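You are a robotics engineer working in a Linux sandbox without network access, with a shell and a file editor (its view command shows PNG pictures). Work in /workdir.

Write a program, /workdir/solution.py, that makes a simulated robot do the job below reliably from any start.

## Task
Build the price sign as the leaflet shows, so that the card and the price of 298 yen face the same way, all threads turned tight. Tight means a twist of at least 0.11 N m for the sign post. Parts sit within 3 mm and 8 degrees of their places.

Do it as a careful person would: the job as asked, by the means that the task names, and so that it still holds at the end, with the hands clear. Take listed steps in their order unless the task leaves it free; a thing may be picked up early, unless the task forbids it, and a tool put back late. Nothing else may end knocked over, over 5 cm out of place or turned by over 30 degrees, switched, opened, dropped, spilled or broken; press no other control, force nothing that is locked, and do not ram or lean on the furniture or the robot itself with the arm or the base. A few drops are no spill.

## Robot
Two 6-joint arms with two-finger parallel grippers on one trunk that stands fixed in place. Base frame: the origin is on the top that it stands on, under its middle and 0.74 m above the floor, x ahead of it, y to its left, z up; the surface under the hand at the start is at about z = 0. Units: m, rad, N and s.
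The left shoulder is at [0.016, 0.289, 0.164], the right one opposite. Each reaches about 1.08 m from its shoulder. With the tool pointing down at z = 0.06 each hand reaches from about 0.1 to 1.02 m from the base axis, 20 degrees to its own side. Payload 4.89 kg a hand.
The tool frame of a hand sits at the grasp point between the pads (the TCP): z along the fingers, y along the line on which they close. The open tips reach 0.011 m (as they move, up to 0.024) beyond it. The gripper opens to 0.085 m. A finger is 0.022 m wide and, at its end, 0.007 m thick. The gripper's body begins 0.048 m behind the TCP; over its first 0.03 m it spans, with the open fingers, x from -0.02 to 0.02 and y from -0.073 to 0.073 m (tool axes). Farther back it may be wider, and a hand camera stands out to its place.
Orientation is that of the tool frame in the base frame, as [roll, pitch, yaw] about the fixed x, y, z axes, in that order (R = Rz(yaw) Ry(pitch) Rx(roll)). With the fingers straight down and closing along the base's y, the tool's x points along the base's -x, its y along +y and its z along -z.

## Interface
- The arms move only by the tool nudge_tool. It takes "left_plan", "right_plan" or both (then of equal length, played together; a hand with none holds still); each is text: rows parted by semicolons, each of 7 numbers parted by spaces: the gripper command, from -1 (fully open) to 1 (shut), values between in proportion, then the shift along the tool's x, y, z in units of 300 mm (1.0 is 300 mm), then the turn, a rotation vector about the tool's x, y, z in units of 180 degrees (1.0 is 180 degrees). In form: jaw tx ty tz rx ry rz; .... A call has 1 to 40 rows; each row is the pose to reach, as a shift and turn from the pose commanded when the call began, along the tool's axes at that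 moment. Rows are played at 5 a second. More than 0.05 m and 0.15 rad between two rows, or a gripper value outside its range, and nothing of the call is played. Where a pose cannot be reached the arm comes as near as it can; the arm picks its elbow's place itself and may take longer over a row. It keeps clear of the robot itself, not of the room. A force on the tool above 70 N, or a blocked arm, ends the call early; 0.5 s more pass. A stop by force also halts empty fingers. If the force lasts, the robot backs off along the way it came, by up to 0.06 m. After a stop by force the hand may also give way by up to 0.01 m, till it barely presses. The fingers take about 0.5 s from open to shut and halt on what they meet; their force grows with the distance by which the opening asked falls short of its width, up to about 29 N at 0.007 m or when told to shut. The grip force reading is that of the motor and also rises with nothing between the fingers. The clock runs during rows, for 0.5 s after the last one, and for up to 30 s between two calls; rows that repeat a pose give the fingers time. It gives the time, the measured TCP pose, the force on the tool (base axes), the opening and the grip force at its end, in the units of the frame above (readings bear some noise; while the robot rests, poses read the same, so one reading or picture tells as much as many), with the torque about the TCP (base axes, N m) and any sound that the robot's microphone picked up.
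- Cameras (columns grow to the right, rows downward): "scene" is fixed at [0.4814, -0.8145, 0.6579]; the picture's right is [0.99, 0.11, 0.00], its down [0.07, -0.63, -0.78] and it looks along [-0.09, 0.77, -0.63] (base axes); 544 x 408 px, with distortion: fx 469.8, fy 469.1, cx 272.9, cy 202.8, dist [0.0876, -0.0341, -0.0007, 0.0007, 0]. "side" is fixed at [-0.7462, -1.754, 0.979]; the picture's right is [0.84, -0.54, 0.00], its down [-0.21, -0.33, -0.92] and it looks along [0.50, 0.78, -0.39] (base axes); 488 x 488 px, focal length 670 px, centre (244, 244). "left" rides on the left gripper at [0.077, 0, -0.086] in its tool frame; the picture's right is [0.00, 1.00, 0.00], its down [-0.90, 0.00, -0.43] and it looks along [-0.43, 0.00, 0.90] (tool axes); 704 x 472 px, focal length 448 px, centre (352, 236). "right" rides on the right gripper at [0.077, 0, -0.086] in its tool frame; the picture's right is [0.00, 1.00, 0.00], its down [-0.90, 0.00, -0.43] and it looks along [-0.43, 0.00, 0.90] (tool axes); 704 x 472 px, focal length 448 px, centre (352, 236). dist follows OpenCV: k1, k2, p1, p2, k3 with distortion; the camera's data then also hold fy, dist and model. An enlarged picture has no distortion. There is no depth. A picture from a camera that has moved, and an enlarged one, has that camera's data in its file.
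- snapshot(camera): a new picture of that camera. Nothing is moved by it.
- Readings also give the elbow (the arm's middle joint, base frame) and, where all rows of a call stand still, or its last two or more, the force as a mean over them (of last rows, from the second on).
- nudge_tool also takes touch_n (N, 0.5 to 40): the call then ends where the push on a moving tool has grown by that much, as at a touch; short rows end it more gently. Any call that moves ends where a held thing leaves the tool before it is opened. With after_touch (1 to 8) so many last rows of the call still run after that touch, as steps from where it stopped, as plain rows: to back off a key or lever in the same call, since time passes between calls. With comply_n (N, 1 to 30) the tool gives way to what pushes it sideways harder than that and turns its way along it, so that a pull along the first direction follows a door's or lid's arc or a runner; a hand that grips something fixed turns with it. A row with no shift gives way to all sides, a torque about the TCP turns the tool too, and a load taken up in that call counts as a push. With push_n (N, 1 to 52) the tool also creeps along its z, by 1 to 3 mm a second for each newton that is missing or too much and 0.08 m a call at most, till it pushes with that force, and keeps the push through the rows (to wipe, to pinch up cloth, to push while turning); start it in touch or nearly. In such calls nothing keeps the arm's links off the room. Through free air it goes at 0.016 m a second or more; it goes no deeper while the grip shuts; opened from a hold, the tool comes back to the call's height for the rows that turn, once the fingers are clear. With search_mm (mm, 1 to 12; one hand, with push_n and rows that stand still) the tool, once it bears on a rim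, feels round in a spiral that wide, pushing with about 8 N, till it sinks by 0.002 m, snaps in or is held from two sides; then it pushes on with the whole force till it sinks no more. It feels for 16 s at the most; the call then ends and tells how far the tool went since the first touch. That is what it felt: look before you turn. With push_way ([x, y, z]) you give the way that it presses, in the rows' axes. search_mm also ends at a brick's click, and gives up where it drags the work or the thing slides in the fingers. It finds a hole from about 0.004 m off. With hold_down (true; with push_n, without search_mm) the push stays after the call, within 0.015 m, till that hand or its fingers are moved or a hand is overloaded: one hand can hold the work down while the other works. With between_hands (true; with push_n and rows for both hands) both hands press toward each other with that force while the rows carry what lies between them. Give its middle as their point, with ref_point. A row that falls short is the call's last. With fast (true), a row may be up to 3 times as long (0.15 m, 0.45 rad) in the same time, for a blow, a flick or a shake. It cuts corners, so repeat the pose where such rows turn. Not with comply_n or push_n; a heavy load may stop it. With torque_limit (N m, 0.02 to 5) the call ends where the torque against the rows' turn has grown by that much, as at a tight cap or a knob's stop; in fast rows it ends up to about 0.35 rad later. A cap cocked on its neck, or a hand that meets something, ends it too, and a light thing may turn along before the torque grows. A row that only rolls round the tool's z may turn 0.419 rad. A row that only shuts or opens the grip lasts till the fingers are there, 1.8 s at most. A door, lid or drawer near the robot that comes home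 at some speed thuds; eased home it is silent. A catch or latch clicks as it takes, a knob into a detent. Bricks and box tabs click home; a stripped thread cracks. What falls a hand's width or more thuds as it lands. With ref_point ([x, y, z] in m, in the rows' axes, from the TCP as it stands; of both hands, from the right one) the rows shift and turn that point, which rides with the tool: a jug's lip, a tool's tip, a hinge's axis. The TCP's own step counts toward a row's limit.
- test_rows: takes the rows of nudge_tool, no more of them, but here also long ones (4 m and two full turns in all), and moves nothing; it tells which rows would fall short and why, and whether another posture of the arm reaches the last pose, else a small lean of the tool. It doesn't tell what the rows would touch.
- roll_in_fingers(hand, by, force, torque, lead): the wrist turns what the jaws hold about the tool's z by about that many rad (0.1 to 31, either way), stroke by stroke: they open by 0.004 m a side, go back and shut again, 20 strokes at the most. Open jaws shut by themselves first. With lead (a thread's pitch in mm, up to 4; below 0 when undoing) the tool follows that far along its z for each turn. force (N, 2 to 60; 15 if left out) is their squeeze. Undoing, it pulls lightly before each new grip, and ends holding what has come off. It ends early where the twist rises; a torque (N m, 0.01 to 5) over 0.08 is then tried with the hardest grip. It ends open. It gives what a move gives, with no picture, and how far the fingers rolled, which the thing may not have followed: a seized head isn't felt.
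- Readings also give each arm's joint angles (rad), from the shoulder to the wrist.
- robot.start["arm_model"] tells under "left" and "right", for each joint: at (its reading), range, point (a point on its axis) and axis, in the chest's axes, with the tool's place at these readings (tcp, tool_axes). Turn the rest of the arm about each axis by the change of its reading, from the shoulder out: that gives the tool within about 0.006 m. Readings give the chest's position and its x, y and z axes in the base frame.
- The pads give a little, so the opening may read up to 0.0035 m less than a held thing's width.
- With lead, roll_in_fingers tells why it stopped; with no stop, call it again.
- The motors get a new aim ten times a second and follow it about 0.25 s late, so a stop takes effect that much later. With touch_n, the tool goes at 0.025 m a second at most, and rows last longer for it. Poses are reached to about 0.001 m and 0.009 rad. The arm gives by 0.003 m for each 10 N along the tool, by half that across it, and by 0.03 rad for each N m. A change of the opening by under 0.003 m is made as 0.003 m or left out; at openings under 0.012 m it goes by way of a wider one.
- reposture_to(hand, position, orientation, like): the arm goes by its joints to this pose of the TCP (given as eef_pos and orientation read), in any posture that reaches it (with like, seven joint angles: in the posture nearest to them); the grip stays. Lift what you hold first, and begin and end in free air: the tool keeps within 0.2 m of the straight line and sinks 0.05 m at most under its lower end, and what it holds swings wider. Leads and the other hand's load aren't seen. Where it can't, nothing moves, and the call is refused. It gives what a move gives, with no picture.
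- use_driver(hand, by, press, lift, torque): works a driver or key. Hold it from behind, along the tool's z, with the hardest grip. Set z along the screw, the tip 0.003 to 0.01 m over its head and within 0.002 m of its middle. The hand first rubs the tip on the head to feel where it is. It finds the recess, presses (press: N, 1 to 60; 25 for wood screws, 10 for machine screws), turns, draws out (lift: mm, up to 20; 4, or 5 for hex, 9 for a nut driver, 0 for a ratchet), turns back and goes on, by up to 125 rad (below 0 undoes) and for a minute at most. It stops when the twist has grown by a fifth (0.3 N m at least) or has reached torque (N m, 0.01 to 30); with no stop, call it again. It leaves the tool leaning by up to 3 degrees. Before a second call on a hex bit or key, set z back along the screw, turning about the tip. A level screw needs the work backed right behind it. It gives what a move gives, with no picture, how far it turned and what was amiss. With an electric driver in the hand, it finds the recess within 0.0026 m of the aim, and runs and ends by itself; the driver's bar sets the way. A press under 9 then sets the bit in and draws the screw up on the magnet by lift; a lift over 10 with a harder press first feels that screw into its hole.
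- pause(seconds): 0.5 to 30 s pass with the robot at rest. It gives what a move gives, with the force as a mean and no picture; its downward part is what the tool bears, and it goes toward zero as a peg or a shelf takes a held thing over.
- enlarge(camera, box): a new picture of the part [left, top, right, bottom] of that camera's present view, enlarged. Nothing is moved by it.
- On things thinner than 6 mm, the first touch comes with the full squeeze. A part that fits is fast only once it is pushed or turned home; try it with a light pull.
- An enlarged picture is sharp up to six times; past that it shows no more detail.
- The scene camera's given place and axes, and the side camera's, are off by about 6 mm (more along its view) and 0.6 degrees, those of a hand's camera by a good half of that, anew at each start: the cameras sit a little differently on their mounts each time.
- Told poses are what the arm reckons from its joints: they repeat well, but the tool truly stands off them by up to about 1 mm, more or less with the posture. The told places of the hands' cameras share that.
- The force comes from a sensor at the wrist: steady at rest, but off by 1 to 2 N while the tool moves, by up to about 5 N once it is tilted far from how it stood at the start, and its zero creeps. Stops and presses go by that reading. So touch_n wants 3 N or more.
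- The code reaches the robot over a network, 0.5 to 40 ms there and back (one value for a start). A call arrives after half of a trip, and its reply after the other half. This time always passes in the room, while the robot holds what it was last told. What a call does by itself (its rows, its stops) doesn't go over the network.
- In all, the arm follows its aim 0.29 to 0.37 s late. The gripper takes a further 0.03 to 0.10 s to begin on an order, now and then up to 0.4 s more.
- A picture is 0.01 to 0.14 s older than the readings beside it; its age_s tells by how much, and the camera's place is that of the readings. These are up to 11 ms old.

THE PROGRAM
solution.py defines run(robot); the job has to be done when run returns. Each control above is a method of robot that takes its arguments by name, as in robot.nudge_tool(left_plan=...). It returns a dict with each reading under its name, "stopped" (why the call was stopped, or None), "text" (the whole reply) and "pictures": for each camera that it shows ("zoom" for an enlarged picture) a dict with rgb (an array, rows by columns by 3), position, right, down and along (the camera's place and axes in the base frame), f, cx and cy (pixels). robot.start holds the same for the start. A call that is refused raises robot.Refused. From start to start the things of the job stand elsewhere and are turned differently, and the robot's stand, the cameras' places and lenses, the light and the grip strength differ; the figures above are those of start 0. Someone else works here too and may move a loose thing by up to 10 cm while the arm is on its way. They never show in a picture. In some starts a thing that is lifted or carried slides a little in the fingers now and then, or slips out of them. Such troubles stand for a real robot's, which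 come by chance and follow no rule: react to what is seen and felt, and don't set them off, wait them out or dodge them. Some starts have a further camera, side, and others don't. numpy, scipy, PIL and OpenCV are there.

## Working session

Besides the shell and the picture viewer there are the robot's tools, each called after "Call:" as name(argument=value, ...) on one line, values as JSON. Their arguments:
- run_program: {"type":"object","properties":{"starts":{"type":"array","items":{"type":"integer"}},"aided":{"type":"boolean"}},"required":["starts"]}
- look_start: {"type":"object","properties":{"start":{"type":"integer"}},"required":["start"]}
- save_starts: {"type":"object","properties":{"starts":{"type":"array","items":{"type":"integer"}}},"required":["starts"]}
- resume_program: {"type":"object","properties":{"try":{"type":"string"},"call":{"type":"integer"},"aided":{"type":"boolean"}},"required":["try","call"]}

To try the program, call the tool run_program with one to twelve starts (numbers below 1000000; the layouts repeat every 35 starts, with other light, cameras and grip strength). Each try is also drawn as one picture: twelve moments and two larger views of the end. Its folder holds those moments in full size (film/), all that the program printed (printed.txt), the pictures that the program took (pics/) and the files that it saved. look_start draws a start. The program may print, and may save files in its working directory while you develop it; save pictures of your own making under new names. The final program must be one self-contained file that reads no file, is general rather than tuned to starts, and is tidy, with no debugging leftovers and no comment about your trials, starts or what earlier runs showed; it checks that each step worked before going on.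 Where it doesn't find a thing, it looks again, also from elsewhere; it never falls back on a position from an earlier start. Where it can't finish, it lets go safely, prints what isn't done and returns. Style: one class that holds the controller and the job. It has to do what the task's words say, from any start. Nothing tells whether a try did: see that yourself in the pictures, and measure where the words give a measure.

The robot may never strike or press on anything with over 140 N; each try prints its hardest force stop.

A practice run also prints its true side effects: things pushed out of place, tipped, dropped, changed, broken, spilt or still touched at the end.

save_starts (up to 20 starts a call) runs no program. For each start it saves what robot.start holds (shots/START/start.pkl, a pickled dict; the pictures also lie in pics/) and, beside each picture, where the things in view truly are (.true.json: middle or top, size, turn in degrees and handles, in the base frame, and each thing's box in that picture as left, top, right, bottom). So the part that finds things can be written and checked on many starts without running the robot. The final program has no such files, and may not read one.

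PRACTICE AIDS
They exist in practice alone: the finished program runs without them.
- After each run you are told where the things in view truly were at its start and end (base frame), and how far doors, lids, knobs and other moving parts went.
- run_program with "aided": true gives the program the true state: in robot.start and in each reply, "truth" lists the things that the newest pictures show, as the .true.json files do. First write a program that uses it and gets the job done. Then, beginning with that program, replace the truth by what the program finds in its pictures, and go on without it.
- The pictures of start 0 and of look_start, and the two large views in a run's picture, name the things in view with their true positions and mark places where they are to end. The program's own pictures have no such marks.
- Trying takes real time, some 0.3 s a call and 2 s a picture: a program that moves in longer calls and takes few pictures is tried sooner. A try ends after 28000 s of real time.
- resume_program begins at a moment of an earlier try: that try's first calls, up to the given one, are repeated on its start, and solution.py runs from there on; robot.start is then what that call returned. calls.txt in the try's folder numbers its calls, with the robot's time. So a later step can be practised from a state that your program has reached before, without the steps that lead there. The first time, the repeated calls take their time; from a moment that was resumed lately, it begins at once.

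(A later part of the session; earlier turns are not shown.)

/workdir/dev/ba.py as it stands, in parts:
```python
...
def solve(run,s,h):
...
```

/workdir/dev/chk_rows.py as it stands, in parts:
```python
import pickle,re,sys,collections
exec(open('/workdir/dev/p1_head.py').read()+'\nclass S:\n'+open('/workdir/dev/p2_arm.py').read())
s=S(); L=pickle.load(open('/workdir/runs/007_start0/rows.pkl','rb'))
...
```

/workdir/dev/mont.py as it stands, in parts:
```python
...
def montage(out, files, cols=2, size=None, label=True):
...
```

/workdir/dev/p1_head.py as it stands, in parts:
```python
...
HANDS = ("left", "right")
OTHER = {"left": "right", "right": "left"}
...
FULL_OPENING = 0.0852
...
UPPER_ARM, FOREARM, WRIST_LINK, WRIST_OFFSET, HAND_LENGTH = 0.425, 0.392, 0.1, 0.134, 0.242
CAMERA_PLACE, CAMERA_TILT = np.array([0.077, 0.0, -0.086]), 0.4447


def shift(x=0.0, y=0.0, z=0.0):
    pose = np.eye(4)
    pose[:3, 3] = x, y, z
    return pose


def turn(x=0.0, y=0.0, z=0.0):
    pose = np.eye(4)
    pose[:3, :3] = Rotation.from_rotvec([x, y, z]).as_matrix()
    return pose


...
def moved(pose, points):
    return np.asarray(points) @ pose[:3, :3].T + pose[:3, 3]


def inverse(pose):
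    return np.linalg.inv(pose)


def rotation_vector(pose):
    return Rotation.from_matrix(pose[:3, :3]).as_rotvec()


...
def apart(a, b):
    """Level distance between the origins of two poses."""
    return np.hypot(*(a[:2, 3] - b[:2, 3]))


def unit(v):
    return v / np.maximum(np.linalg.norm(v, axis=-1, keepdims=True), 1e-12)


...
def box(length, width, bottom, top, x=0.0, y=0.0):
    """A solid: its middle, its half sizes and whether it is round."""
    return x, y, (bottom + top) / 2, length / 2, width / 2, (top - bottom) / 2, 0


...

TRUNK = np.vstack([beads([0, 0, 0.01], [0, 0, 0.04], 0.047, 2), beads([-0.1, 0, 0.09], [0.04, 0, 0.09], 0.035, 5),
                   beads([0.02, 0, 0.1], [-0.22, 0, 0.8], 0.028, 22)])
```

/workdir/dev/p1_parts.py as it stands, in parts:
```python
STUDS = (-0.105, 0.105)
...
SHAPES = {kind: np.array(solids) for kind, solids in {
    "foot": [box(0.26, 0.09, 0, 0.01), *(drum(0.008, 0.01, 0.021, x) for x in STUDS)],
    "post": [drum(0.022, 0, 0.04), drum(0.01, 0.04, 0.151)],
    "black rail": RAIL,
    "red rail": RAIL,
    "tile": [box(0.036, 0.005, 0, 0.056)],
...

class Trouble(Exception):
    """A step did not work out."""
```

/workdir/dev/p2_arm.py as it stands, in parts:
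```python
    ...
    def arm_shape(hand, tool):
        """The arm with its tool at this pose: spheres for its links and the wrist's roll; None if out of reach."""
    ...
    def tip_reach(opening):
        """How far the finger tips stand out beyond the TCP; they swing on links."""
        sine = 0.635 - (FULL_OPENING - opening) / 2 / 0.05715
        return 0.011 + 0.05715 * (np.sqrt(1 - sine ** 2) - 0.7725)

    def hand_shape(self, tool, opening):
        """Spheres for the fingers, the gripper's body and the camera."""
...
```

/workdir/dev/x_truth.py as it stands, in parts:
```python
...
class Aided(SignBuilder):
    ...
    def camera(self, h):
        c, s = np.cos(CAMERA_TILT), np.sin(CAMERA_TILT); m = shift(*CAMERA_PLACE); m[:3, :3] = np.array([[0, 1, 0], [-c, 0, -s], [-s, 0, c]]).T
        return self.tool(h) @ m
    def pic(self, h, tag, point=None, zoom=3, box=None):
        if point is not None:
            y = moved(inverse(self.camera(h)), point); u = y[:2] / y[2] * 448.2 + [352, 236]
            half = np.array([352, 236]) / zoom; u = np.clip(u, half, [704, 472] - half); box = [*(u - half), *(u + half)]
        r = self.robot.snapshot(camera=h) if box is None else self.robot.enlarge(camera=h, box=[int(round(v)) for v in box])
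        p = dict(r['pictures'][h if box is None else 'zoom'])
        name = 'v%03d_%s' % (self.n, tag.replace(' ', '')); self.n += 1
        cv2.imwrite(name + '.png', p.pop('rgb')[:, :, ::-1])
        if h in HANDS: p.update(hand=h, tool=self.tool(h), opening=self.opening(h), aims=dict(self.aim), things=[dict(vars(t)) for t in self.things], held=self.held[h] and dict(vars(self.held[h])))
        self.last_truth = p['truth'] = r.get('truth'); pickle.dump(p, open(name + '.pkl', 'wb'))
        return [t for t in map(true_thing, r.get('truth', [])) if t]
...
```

View /workdir/dev/m1.png

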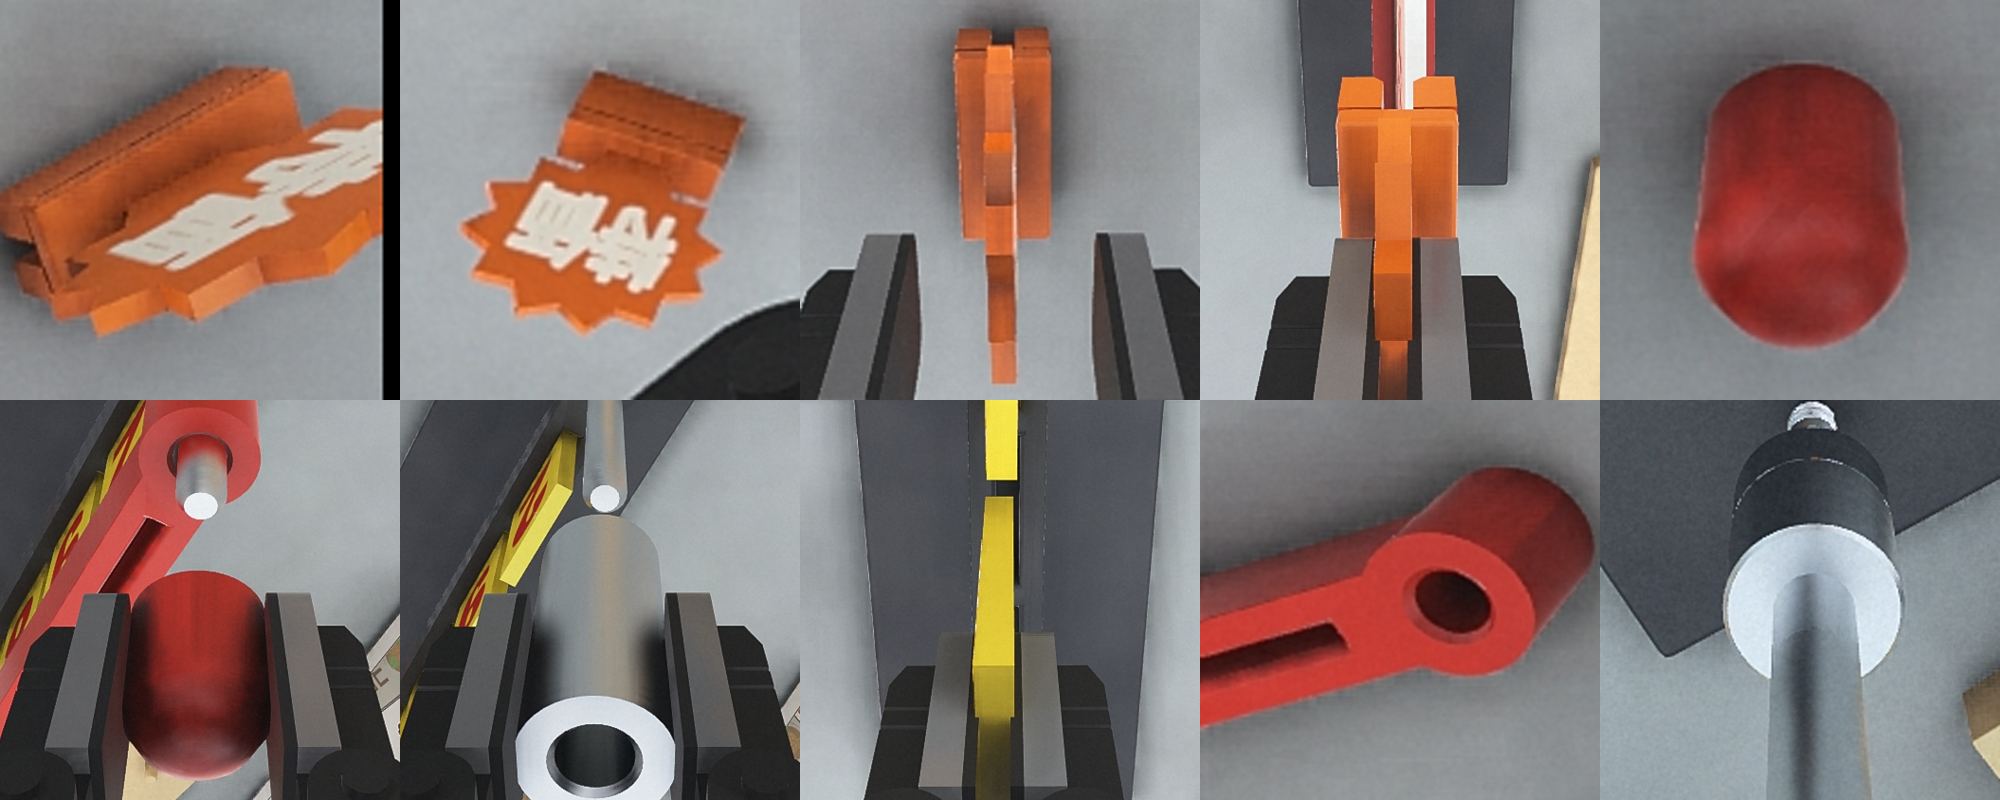

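```bash
cd /workdir/dev; cat > p4_see.py <<'E'
    # ------------------------------------------------------------------ pictures

    def picture(self, hand, box=None):
        """A new picture from the hand's camera, or an enlarged part of one."""
        if box is None:
            return self.view_of(hand, self.robot.snapshot(camera=hand)["pictures"][hand])
        return self.view_of(hand, self.robot.enlarge(camera=hand, box=[int(v) for v in box])["pictures"]["zoom"])

    def view_of(self, hand, data):
        """The picture together with the camera's data and the parts of the robot that may stand in its way."""
        tool, other_tool = self.tool(hand), self.tool(OTHER[hand])
        half, tip = self.opening(hand) / 2, self.tip_reach(self.opening(hand))
        fingers = np.array([box(length, width, tip - back, tip - front, y=side * (half + inner + width / 2))
                            for length, inner, width, back, front in FINGER for side in (-1, 1)])
        arms = [arm for arm in (self.arm_shape(hand, tool), self.arm_shape(OTHER[hand], other_tool)) if arm]
        spheres = np.vstack([TRUNK, self.hand_shape(other_tool, FULL_OPENING), *(arm.far for arm in arms[1:]),
                             *(arm.near for arm in arms), *(arm.middle for arm in arms)])
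        return Record(hand=hand, tool=tool, fingers=fingers, spheres=spheres, rgb=data["rgb"].astype(np.float32),
                      f=data["f"], centre=np.array([data["cx"], data["cy"]]) - 0.5)

    def camera(self, view):
        return view.tool @ self.mounts[view.hand]

    def project(self, view, points):
        """Columns and rows at which the points show."""
        local = moved(inverse(self.camera(view)), points)
        return local[..., :2] / np.maximum(local[..., 2:], 1e-3) * view.f + view.centre

    def colours(self, view, pixels):
        """Red, green and blue at these pixels, with the camera's colour cast taken out."""
        where = np.moveaxis(pixels[..., ::-1], -1, 0)
        planes = [map_coordinates(view.rgb[..., i], where, order=1, mode="nearest") for i in range(3)]
        return np.stack(planes, -1) / self.greys[view.hand]

    @staticmethod
    def tint(colours, name):
        """A measure that falls from a surface of this kind to what lies around it."""
        red, green, blue = np.moveaxis(colours, -1, 0)
        if name == "red":
            return (red - green) / (red + green + 0.15)
        if name == "yellow":
            return (green - blue) / (green + blue + 0.15)
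        brightness = np.sqrt((red + green + blue) / 3)
        return brightness if name == "bright" else -brightness

    @staticmethod
    def entry(solids, origin, rays, shrink=0.0):
        """After what share of each ray it first enters one of the solids; infinite if it never does."""
        start, half, rays = origin - solids[:, :3], solids[:, 3:6] - shrink, rays[:, None] + 1e-12
        first, last = (-half * np.sign(rays) - start) / rays, (half * np.sign(rays) - start) / rays
        square, inner = (rays[..., :2] ** 2).sum(2), (rays[..., :2] * start[:, :2]).sum(2)
        rest = inner ** 2 - square * ((start[:, :2] ** 2).sum(1) - half[:, 0] ** 2)
        root, is_drum = np.sign(rest) * np.sqrt(np.abs(rest)), solids[:, 6] > 0
        first[:, is_drum, :2] = ((-inner - root) / square)[:, is_drum, None]
        last[:, is_drum, :2] = ((-inner + root) / square)[:, is_drum, None]
        first, last = first.max(2), last.min(2)
        return np.where((first < last) & (last > 0), first, np.inf).min(1)

    def in_sight(self, view, points, things, merging=None):
        """Which points the picture shows; with merging, not those in front of a thing of that colour either."""
        eye, pixels = self.camera(view)[:3, 3], self.project(view, points)
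        rays = points - eye
        seen = ((pixels > 4) & (pixels < np.array(view.rgb.shape[1::-1]) - 5)).all(1)
        seen &= self.entry(view.fingers, self.mounts[view.hand][:3, 3], rays @ view.tool[:3, :3]) > 1
        centres = view.spheres[:, :3] - eye
        shares = np.clip(rays @ centres.T / (rays ** 2).sum(1)[:, None], 0, 1)
        squares = (centres ** 2).sum(1) - shares * (2 * rays @ centres.T - shares * (rays ** 2).sum(1)[:, None])
        seen &= (squares > (view.spheres[:, 3] + 0.004) ** 2).all(1)
        for thing in things:
            share = self.entry(SHAPES[thing.kind], moved(inverse(thing.pose), eye), rays @ thing.pose[:3, :3], 0.0004)
            seen &= np.isinf(share) if merging and BODY.get(thing.kind) == merging else share > 1
        return seen

    # ------------------------------------------------------------------ fitting models to edges

    def outline(self, view, pose, corners):
        """Points on the outline of a convex piece, and beside each a second one that gives the outline's way."""
        pixels = self.project(view, moved(pose, corners))
        order = cv2.convexHull(pixels.astype(np.float32), returnPoints=False)[:, 0]
        points, ways = [], []
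        for a, b in zip(order, np.roll(order, -1)):
            length = np.linalg.norm(corners[b] - corners[a])
            count = 1 if len(corners) > 16 and length < 0.004 else int(np.clip(length / 0.003, 4, 30))
            points.append(corners[a] + np.outer((np.arange(count) + 0.7) / (count + 0.4), corners[b] - corners[a]))
            ways.append(np.tile(unit(corners[b] - corners[a]), (count, 1)))
        return np.vstack(points), np.vstack(ways)

    def edges(self, view, kind, pose, things):
        """The edges of a thing that the picture should show, in the thing's frame, grouped by tint."""
        groups = []
        for tint, is_body, corners in LOOKS[kind]:
            points, ways = self.outline(view, pose, corners)
            seen = self.in_sight(view, moved(pose, points), things + [Record(kind=kind, pose=pose)], is_body and tint)
            if seen.any():
                groups.append((tint, points[seen], ways[seen]))
        return groups

    def find_edges(self, view, pose, tint, points, ways, reach):
        """Across each edge, within reach: the pixel where the tint falls most, the edge's normal and that fall."""
        places = moved(pose, points)
        pixels = self.project(view, places)
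        along = unit(self.project(view, moved(pose, points + 1e-4 * ways)) - pixels)
        normals = along[:, ::-1] * [1, -1]
        width = float(np.clip(reach * view.f / np.linalg.norm(places - self.camera(view)[:3, 3], axis=1).mean(), 1.5, 60))
        steps = np.arange(-int(width * 2) - 8, int(width * 2) + 9) / 2
        grid = pixels[:, None, None] + steps[:, None, None] * normals[:, None, None] + np.arange(-1, 2)[:, None] * along[:, None, None]
        profile = self.tint(self.colours(view, grid).mean(2), tint)
        fall = -gaussian_filter1d(profile, 1.6, axis=1, order=1)[:, 7:-7] * 6
        steps, rows = steps[7:-7], np.arange(len(points))
        peaks = (fall[:, 1:-1] >= fall[:, :-2]) & (fall[:, 1:-1] > fall[:, 2:])
        best = (np.minimum(fall[:, 1:-1], 0.25 + 0.2 * fall[:, 1:-1]) * peaks * (1 - 0.5 * (steps[1:-1] / width) ** 2)).argmax(1) + 1
        before, at, after = fall[rows, best - 1], fall[rows, best], fall[rows, best + 1]
        offsets = steps[best] + np.clip(0.25 * (before - after) / np.minimum(before - 2 * at + after, -1e-9), -0.25, 0.25)
        return pixels + offsets[:, None] * normals, normals, np.maximum(at, 0) * peaks[rows, best - 1], width

    def fit(self, views, edges_in, pose, freedom, reach):
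        """Moves a model till its edges lie on those of the pictures.

        freedom: how far it may be off along and about its own axes. Gives the pose, the share of the edges that were
        found there, their number, and how uncertain each of the six values remains.
        """
        freedom, values, start = np.array(freedom, float), np.zeros(6), pose

        def posed(values):
            return start @ shift(*values[:3] * freedom[:3]) @ turn(*values[3:] * freedom[3:])
        for reach in np.geomspace(reach, 0.0008, 2 + int(np.log2(reach / 0.0008) * 1.3)).tolist() + [0.0008]:
            pose = posed(values)
            sets = [(view, points, *self.find_edges(view, pose, tint, points, ways, reach))
                    for view in views for tint, points, ways in edges_in(view, pose)]
            if not sets:
                return Record(pose=start, share=0.0, count=0, doubt=freedom)
            falls = np.concatenate([entry[4] for entry in sets])
            widths = np.concatenate([np.full(len(entry[4]), entry[5]) for entry in sets])

            def misses(values):
                return np.concatenate([((self.project(view, moved(posed(values), points)) - found) * normals).sum(1)
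                                       for view, points, found, normals, *_ in sets])
            miss = misses(values)
            slopes = np.stack([(misses(values + 0.01 * axis) - miss) / 0.01 for axis in np.eye(6)], 1)
            change = np.zeros(6)
            for scale in (1, 0.6, 0.4, 0.25, 0.25):
                spread = np.maximum(scale * widths, 0.5)
                weights = np.clip(falls / FAINT - 0.5, 0, 1) / (1 + ((miss + slopes @ change) / spread) ** 2) ** 2 / spread
                stiffness = slopes.T @ (slopes * weights[:, None]) + np.eye(6)
                change = -np.linalg.solve(stiffness, slopes.T @ (weights * miss) + values)
            values, miss = values + change, miss + slopes @ change
        found = (falls > FAINT) & (np.abs(miss) < np.maximum(0.6 * widths, 1.0))
        return Record(pose=posed(values), share=found.mean(), count=len(found),
                      doubt=np.sqrt(np.diag(np.linalg.inv(stiffness))) * freedom)

    def locate(self, views, kind, pose, freedom, reach, but=None):
        """Fits a thing of this kind to the pictures, from about this pose."""
        near = [thing for thing in self.things if thing is not but and apart(thing.pose, pose) < 0.3]
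        return self.fit(views, lambda view, at: self.edges(view, kind, at, near), pose, freedom, reach)

    def calibrate(self, hand, views):
        """Finds how the camera sits on the hand from its pictures of the fully open fingers."""
        greys = [view.rgb[(view.rgb.min(2) > 70) & (np.ptp(view.rgb, axis=2) < 0.25 * view.rgb.max(2))] for view in views]
        self.greys[hand] = np.median(np.vstack(greys), axis=0)
        groups, shares = [], np.linspace(0, 1, 12)[:, None]
        for tint, *ends in FINGER_EDGES:
            for side, (a, b) in ((1, ends), (-1, ends[::-1])):
                a, b = np.multiply([a, b], [1e-3, side * 1e-3, 1e-3])
                groups.append((tint, a + shares * (b - a), np.tile(unit(b - a), (12, 1))))

        def edges_in(view, pose):
            size = np.array(view.rgb.shape[1::-1])
            shown = [np.abs(self.project(view, moved(pose, points)) - size / 2) < size / 2 - 6 for _, points, _ in groups]
            return [(tint, points[ok], ways[ok]) for (tint, points, ways), ok in zip(groups, np.all(shown, 2)) if ok.any()]
        views = [Record(**{**vars(view), "tool": np.eye(4)}) for view in views]
        result = self.fit(views, edges_in, np.eye(4), [0.004] * 3 + [0.008] * 3, 0.008)
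        self.mounts[hand] = inverse(result.pose) @ self.mounts[hand]
        return result

E
cat > p1_looks.py <<'E'
# What the cameras see of each thing: convex pieces, each with the tint that sets it off and whether it belongs to
# the thing's outline or is a mark on its surface.
def block(length, width, bottom, top, x=0.0):
    return np.unique(list(product((x - length / 2, x + length / 2), (-width / 2, width / 2), (bottom, top))), axis=0)


def rings(*sizes, x=0.0):
    """Points on level circles, each given by its diameter and height."""
    angles = np.arange(28) * np.pi / 14
    return np.vstack([np.c_[x + diameter / 2 * np.cos(angles), diameter / 2 * np.sin(angles), np.full(28, z)] for diameter, z in sizes])


def body(tint, *pieces):
    return [(tint, True, piece) for piece in pieces]


def marks(tint, *pieces):
    return [(tint, False, piece) for piece in pieces]


SLOTS = (-0.063, -0.021, 0.021, 0.063)
RAIL_BODY = [block(0.21, 0.017, 0, 0.022), *(rings((0.025, 0), (0.025, 0.022), x=x) for x in STUDS)]
LOOKS = {
    "foot": body("dark", block(0.26, 0.09, 0, 0.01)),
    "post": marks("bright", rings((0.022, 0.04)), rings((0.007, 0.151))),
    "black rail": body("dark", *RAIL_BODY) + marks("dark", *(block(0.038, 0.006, 0.022, 0.022, x) for x in SLOTS)),
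    "red rail": body("red", *RAIL_BODY) + marks("dark", block(0.174, 0.006, 0.022, 0.022)),
    "tile": body("yellow", block(0.036, 0.005, 0, 0.056)),
    "tube": marks("bright", rings((0.022, 0.052))) + marks("dark", rings((0.013, 0.052))),
    "cap": body("red", rings((0.022, 0), (0.022, 0.02), (0.016, 0.024), (0.006, 0.026))),
    "card": body("bright", block(0.17, 0.004, 0, 0.09)),
    "flag": body("red", block(0.044, 0.018, 0, 0.02)),
    "peg block": body("yellow", block(0.15, 0.06, 0, 0.012)),
    "tile rack": body("yellow", block(0.26, 0.044, 0, 0.02)),
    "card rack": body("yellow", block(0.2, 0.06, 0, 0.02)),
}
BODY = {kind: pieces[0][0] for kind, pieces in LOOKS.items() if pieces[0][1]}
FAINT = 0.03

# A finger as boxes (length, distance from the pad's face, width, back and front end behind the tip) ...
FINGER = [(0.0235, -0.0004, 0.008, 0.04, -0.0008), (0.022, 0.002, 0.02, 0.08, 0.01), (0.042, 0.002, 0.07, 0.1, 0.039)]
# ... and the edges that the camera sees of it when it is fully open (mm).
FINGER_EDGES = [("dark", (10.16, 43.8, 9.05), (10.16, 48.1, 9.05)),
                ("dark", (-6, 42.6, 11.25), (6, 42.6, 11.25)),
                ("dark", (-10.97, 42.633, -22.75), (-10.97, 42.606, 5.25)),
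                ("dark", (10.97, 49.175, 6.25), (10.97, 49.18, 0.25)),
                ("bright", (10.97, 49.184, -3.75), (10.97, 49.204, -23.75)),
                ("bright", (10.97, 48.64, -26.14), (10.97, 45.14, -26.14))]


E
python3 - <<'E'
import re
s=open('/workdir/dev/p1_parts.py').read()
i=s.index('class Trouble'); open('/workdir/dev/p1_parts.py','w').write(s[:i]); 
s2=open('/workdir/dev/p2_init.py').read()
if 'class Trouble' not in s2: open('/workdir/dev/p2_init.py','w').write(s[i:]+s2.rstrip('\n')+'''
        self.mounts = dict.fromkeys(HANDS, CAMERA)
        self.greys = dict.fromkeys(HANDS, np.full(3, 140.0))

''')
h=open('/workdir/dev/p1_head.py').read()
h=h.replace("CAMERA_PLACE, CAMERA_TILT = np.array([0.077, 0.0, -0.086]), 0.4447\n","")
h=h.replace("TRUNK = np.vstack","CAMERA_TILT = 0.4447\nCAMERA = shift(0.077, 0, -0.086) @ turn(y=-CAMERA_TILT) @ turn(z=np.pi / 2)\nTRUNK = np.vstack")
open('/workdir/dev/p1_head.py','w').write(h)
x=open('/workdir/dev/x_truth.py').read().replace('CAMERA_PLACE','CAMERA[:3, 3]'); open('/workdir/dev/x_truth.py','w').write(x)
E
cat > mk.sh <<'E'
#!/bin/bash
cd /workdir/dev; cat p1_head.py p1_parts.py p1_looks.py p2_init.py p2_arm.py p3_plan.py p4_see.py p4_find.py p5_job.py "$@" > ${OUT:-../solution.py}; python3 -c "import ast;ast.parse(open('${OUT:-../solution.py}').read())"
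E
touch p4_find.py; OUT=lib.py ./mk.sh x_truth.py
cat > off.py <<'E'
"""Offline harness: rebuilds views from saved pictures."""
import sys,pickle,glob,time; sys.path[:0]=['/workdir/dev']
from lib import *
from mont import montage
np.set_printoptions(precision=2,suppress=True,linewidth=220)
RUNS=sorted(glob.glob('/workdir/runs/013_*'))+[d for d in sorted(glob.glob('/workdir/runs/016_*')) if not d.endswith('start1')]
class Off(SignBuilder):
    def __init__(s,d,cal=True):
        s.d=d; s.mounts=dict.fromkeys(HANDS,CAMERA); s.greys=dict.fromkeys(HANDS,np.full(3,140.)); s.things=[]; s.held=dict.fromkeys(HANDS); s.sign=None
        s.files=sorted(glob.glob(d+'/v*.pkl'))
        if cal:
            import os
            if cal!='new' and os.path.exists(d+'/cal.pk'): s.mounts,s.greys=pickle.load(open(d+'/cal.pk','rb')); return
            vs=[s.load(f) for f in s.files if 'survey' in f or 'fing' in f]
            s.cal={h:s.calibrate(h,[v for v in vs if v.hand==h]) for h in HANDS}
            pickle.dump((s.mounts,s.greys),open(d+'/cal.pk','wb'))
    def tool(s,h): return s.p['tool'] if h==s.p['hand'] else s.p['aims'][h]
    def opening(s,h): return s.p['opening']
    def load(s,f):
        s.p=p=pickle.load(open(f,'rb')); p['rgb']=cv2.imread(f[:-4]+'.png')[:,:,::-1]
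        v=s.view_of(p['hand'],p); v.p=p; v.name=f.split('/')[-1][:-4]; v.truth=[t for t in map(true_thing,p['truth'] or []) if t]; return v
    def views(s,pat): return [s.load(f) for f in s.files if pat in f.split('/')[-1]]
    def draw(s,v,kind,pose,things=(),im=None,col=(0,255,0),k=2):
        if im is None: im=cv2.resize(v.rgb[:,:,::-1].astype(np.uint8),None,fx=k,fy=k,interpolation=cv2.INTER_CUBIC)
        for tint,pts,ways in s.edges(v,kind,pose,list(things)):
            for u in s.project(v,moved(pose,pts)): cv2.circle(im,tuple(int(a) for a in ((u+0.5)*k-0.5)*16),16,col,-1,cv2.LINE_AA,4)
        return im
E
cat > t3.py <<'E'
from off import *
for d in RUNS:
    t=time.time(); o=Off(d,'new')
    print(d[-11:],*['%s %s sh %.2f'%(h[0],np.r_[(inverse(CAMERA)@o.mounts[h])[:3,3],rotation_vector(inverse(CAMERA)@o.mounts[h])]*1000,o.cal[h].share) for h in HANDS],o.cal['left'].doubt*1000,'%.1f'%(time.time()-t))
E
python3 t3.py
```

```text
/013_start0 l [-0.49 -0.29  0.69  7.48  2.32  4.94] sh 0.98 r [-2.82 -0.67  4.59  2.17  4.16  4.29] sh 0.96 [0.02 0.02 0.02 0.87 0.78 0.93] 1.6
/013_start1 l [-0.71 -0.36  0.88  1.36 -2.32 -0.85] sh 0.95 r [-1.01  0.76 -5.17 -2.93  3.88  5.55] sh 0.91 [0.02 0.02 0.02 0.86 0.77 0.92] 1.5
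/013_start2 l [ 2.18  0.46 -3.61  3.18 -4.18  3.62] sh 0.95 r [-1.69  1.11  0.82  4.21 -1.19  1.58] sh 0.94 [0.02 0.02 0.03 0.89 0.81 0.93] 1.5
/013_start3 l [ 1.1  -0.13  0.81  4.06  0.27  5.74] sh 0.95 r [ 0.97  3.28 -1.34  4.66 -2.12  3.99] sh 0.93 [0.02 0.02 0.02 0.86 0.77 0.92] 1.5
016_start10 l [-1.18  4.09 -2.56  5.62 -0.02 -3.02] sh 0.98 r [-2.07  0.12 -4.44  6.11 -0.06  2.13] sh 0.92 [0.02 0.02 0.03 0.93 0.83 0.93] 1.5
016_start11 l [-1.56 -0.43  4.58  2.34 -0.18 -5.62] sh 0.96 r [-1.21  0.59  4.6  -5.97 -2.88  5.05] sh 0.89 [0.02 0.02 0.02 0.84 0.76 0.92] 1.5
016_start12 l [ 0.71  1.77  0.1   5.82  5.12 -6.4 ] sh 0.93 r [-3.23 -0.79 -2.28 -2.67  2.56 -0.73] sh 0.91 [0.02 0.02 0.03 0.88 0.78 0.91] 1.5
/016_start4 l [-1.47  1.1   6.05  2.5   1.23  2.81] sh 0.95 r [-4.06 -0.71  4.99 -1.36  4.88  0.84] sh 0.91 [0.02 0.02 0.02 0.85 0.74 0.9 ] 1.5
/016_start5 l [-0.01  0.39 -3.69  5.97  2.04 -1.26] sh 0.95 r [ 3.09  0.36 -3.06  1.43 -2.5   3.96] sh 0.93 [0.02 0.02 0.03 0.87 0.79 0.91] 1.5
/016_start6 l [ 1.21  1.79 -4.38 -3.98 -3.78  3.32] sh 0.94 r [-0.43 -2.02 -2.52 -2.07 -2.17 -2.78] sh 0.91 [0.02 0.02 0.03 0.91 0.81 0.92] 1.5
/016_start7 l [-0.03  3.06  1.45 -4.47  6.35  1.06] sh 0.95 r [ 0.4  -1.1   2.01 -3.72  4.07 -2.18] sh 0.91 [0.02 0.02 0.03 0.89 0.78 0.91] 1.5
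/016_start8 l [ 0.45  0.41  3.72  1.59  2.77 -1.62] sh 0.95 r [-2.69  2.5   3.38 -4.23  0.47  5.1 ] sh 0.95 [0.02 0.02 0.02 0.86 0.77 0.92] 1.5
/016_start9 l [ 0.17  1.04 -5.    2.43  0.96 -2.28] sh 0.91 r [-0.9   4.41  4.59  0.56  3.14 -9.19] sh 0.93 [0.02 0.02 0.03 0.91 0.86 0.96] 1.5
```

```bash
cd /workdir/dev; cat > t4.py <<'E'
from off import *
o=Off('/workdir/runs/013_start2')
ims=[]
for nm in ('v001','v013','v027','v041','v062','v076','v083','v097','v104'):
    v=o.views(nm)[0]; im=cv2.resize(v.rgb[:,:,::-1].astype(np.uint8),None,fx=1,fy=1)
    if nm=='v001':
        for tint,a,b in FINGER_EDGES:
            for side in (1,-1):
                u=o.project(v,moved(v.tool,np.multiply([a,b],[1e-3,side*1e-3,1e-3])))
                for q in np.linspace(*u,12): cv2.circle(im,tuple(int(round(c)) for c in q),1,(0,255,0),-1)
    else:
        for t in v.truth:
            if t.kind in LOOKS: o.draw(v,t.kind,t.pose,[x for x in v.truth if x is not t],im,k=1)
    g=np.stack(np.meshgrid(np.arange(0,704,8),np.arange(0,472,8)),-1).reshape(-1,2); P=moved(o.camera(v),np.c_[(g-v.centre)/v.f,np.ones(len(g))]*0.3)
    for q in g[~o.in_sight(v,P,[])]: im[q[1],q[0]]=(255,255,0)
    ims.append(im)
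montage('m1.png',ims,3,(660,442))
E
python3 t4.py
```

```text
(no output)
```

View /workdir/dev/m1.png

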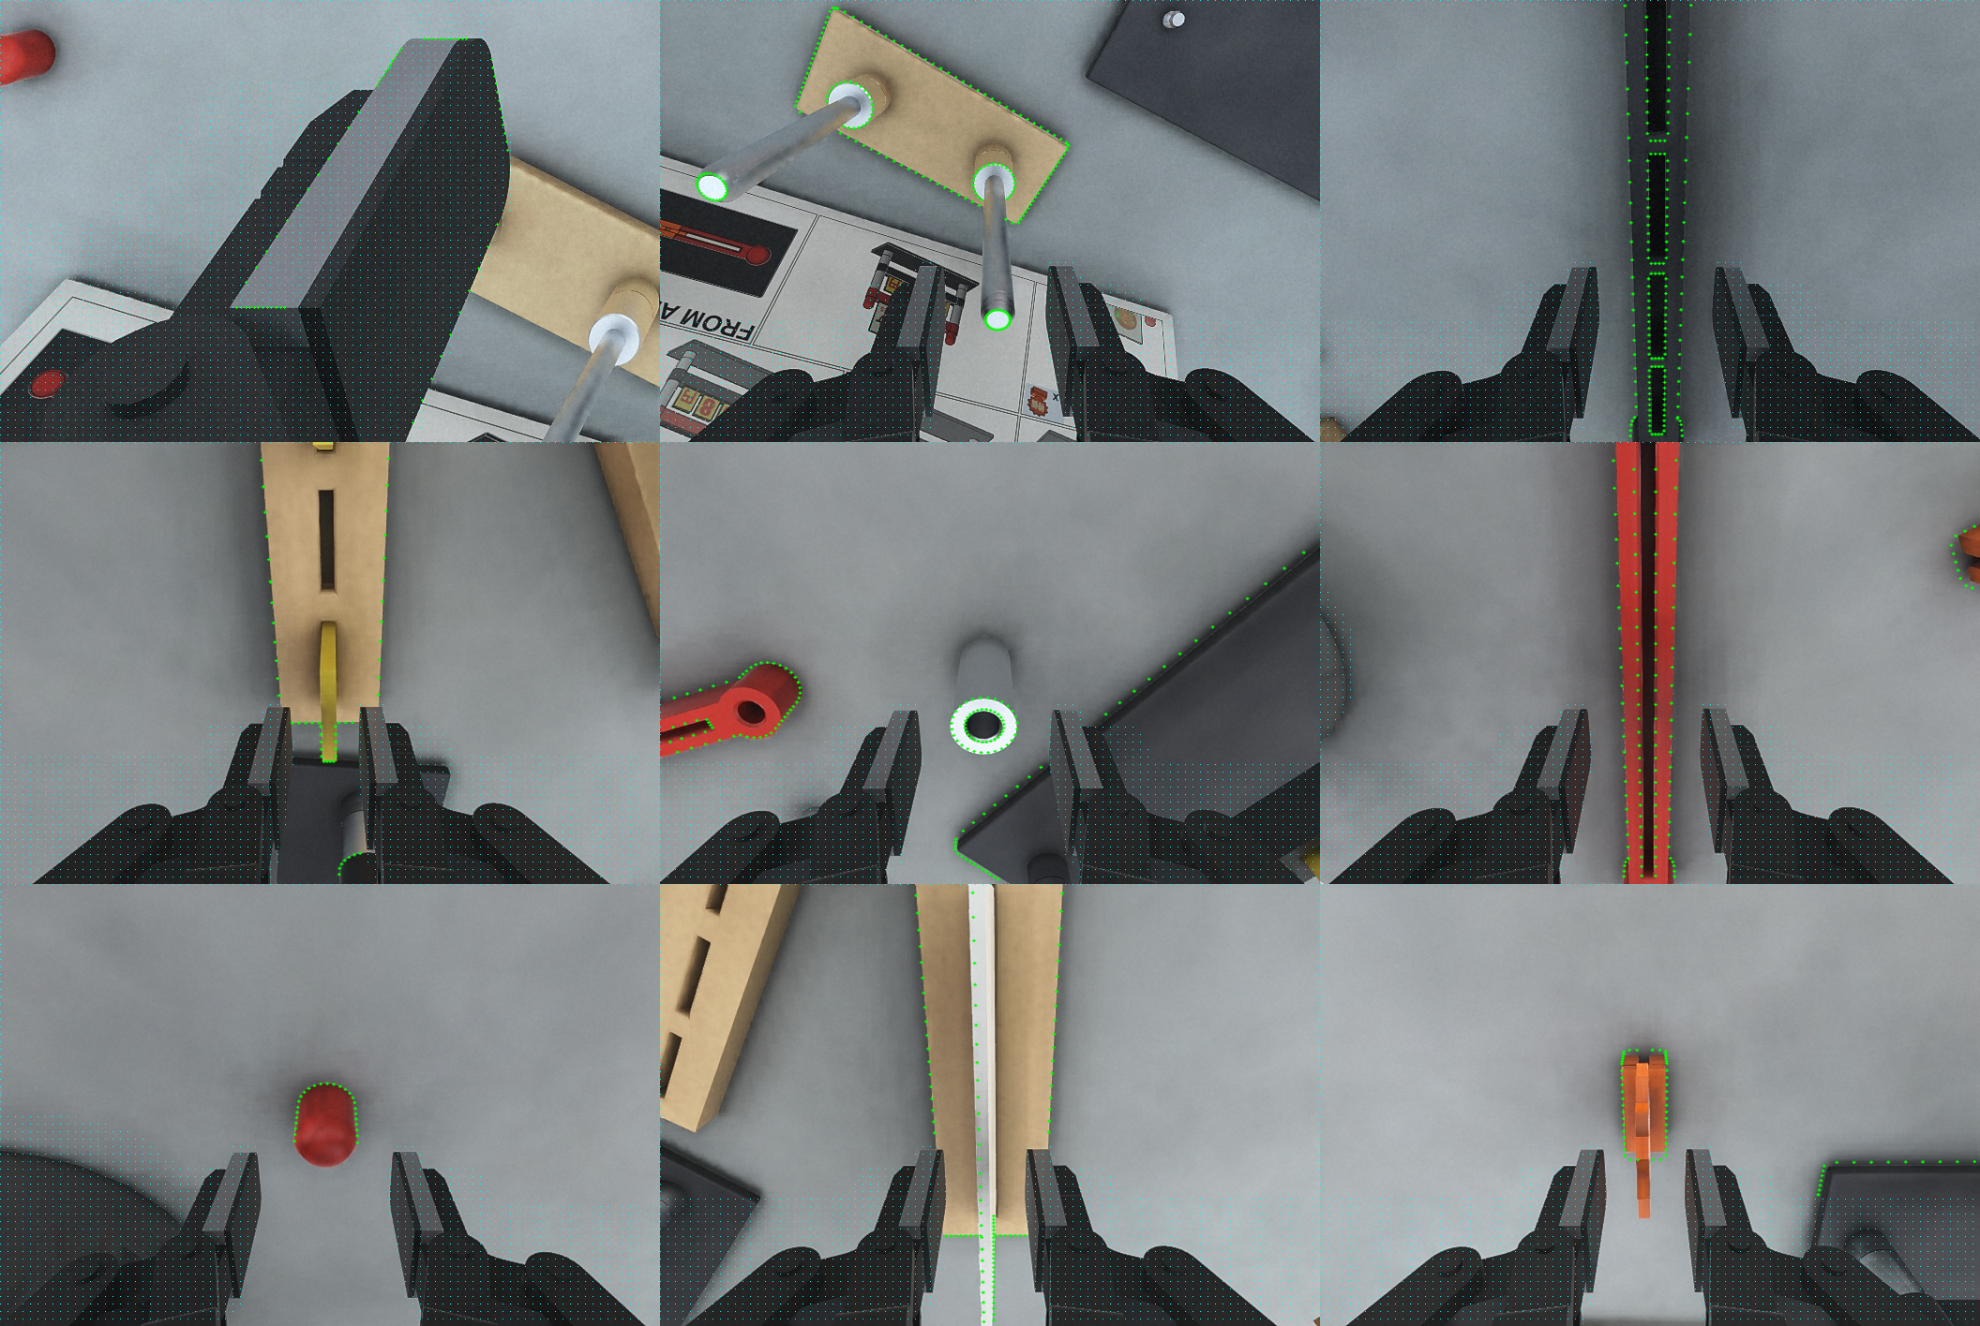

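```bash
cd /workdir/dev; cat > t5.py <<'E'
from off import *
def rect(o,v,pose,xs,zs,y):
    X,Z=np.meshgrid(xs,zs[::-1]); P=np.stack([X,np.full_like(X,y),Z],-1)
    return np.clip(o.colours(v,o.project(v,moved(pose,P)))*150,0,255).astype(np.uint8)[:,:,::-1].copy()
ims=[]
for d in RUNS[1:4]+RUNS[7:9]:
    o=Off(d); vs=[v for v in o.views('v0') if 'fing' not in v.name]
    for side in (-1,1):
        best=[]
        for v in vs:
            for t in v.truth:
                if t.name=='flag' and abs(t.pose[2,3])<0.002:
                    e=moved(inverse(t.pose),o.camera(v)[:3,3]); r=np.linalg.norm(e)
                    if o.in_sight(v,moved(t.pose,[[-.03,0,.04],[.03,0,.04],[0,0,.065],[0,0,0]]),[x for x in v.truth if x is not t]).all(): best.append((side*e[1]/r**2*v.f,v,t))
        q,v,t=max(best,key=lambda b:b[0]); im=rect(o,v,t.pose,np.arange(-.04,.04,.0002),np.arange(-.005,.075,.0002),side*0.002)
        im[::50,::4]=(255,0,0); im[::4,::50]=(255,0,0); ims.append(im)
montage('m1.png',[ims[i] for i in (0,2,4,6,8,1,3,5,7,9)],5)
E
python3 t5.py
```

```text
Traceback (most recent call last):
  File "/workdir/dev/t5.py", line 7, in <module>
    o=Off(d); vs=[v for v in o.views('v0') if 'fing' not in v.name]
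                             ~~~~~~~^^^^^^
  File "/workdir/dev/off.py", line 22, in views
    def views(s,pat): return [s.load(f) for f in s.files if pat in f.split('/')[-1]]
                              ~~~~~~^^^
  File "/workdir/dev/off.py", line 21, in load
    v=s.view_of(p['hand'],p); v.p=p; v.name=f.split('/')[-1][:-4]; v.truth=[t for t in map(true_thing,p['truth'] or []) if t]; return v
                ~^^^^^^^^
KeyError: 'hand'
```

View /workdir/dev/m1.png

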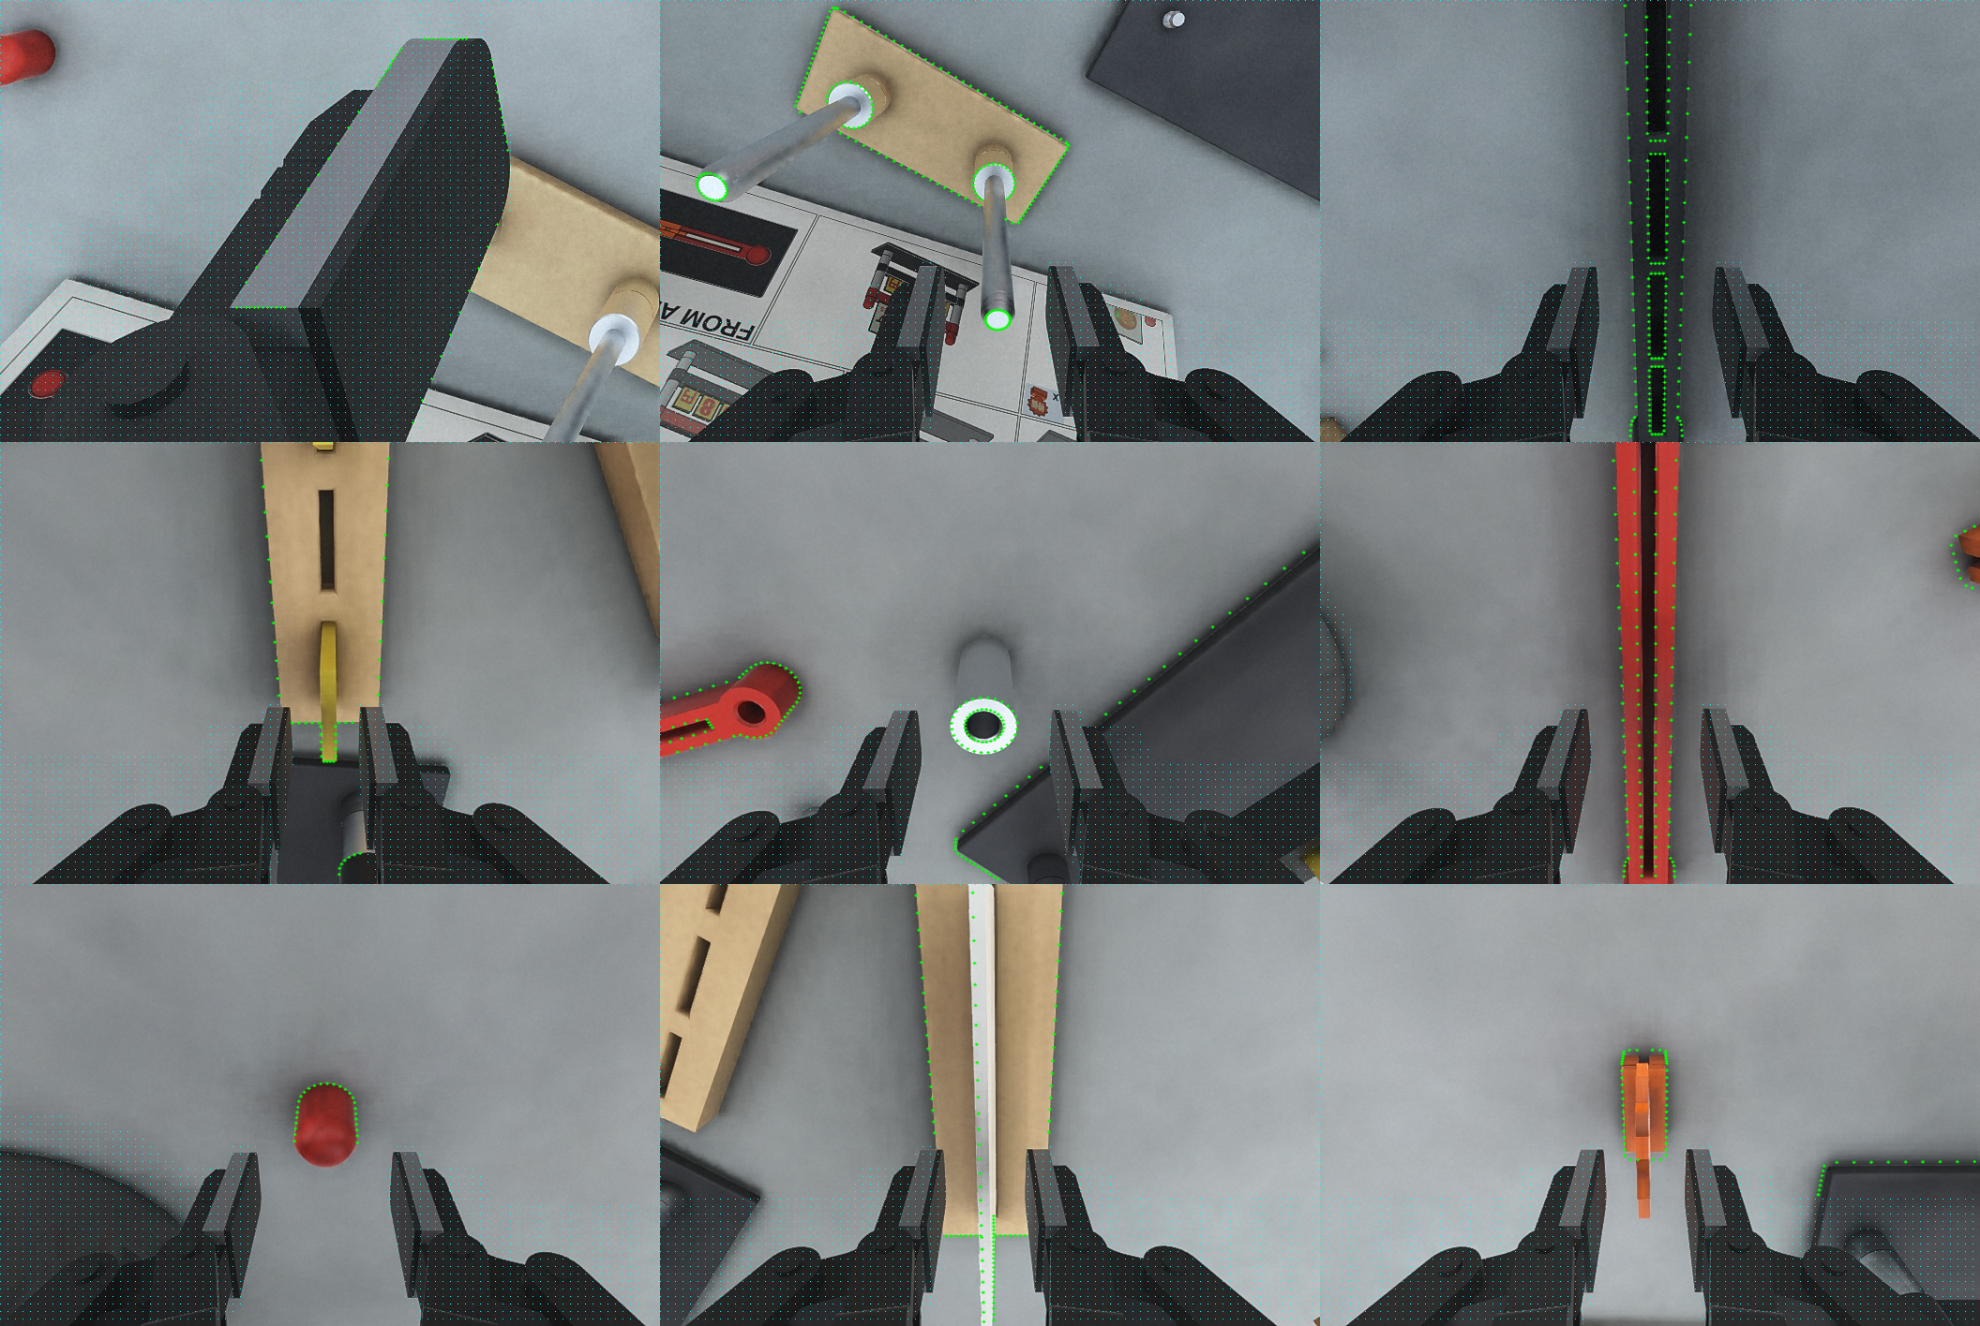

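```bash
cd /workdir/dev; sed -i "s/s.files=sorted(glob.glob(d+'\/v\*.pkl'))/s.files=[f for f in sorted(glob.glob(d+'\/v*.pkl')) if 'hand' in pickle.load(open(f,'rb'))]/" off.py; python3 t5.py && python3 -c "
import cv2; im=cv2.imread('m1.png'); cv2.imwrite('m1.png',cv2.resize(im,None,fx=0.9,fy=0.9,interpolation=cv2.INTER_AREA))"
```

```text
(no output)
```

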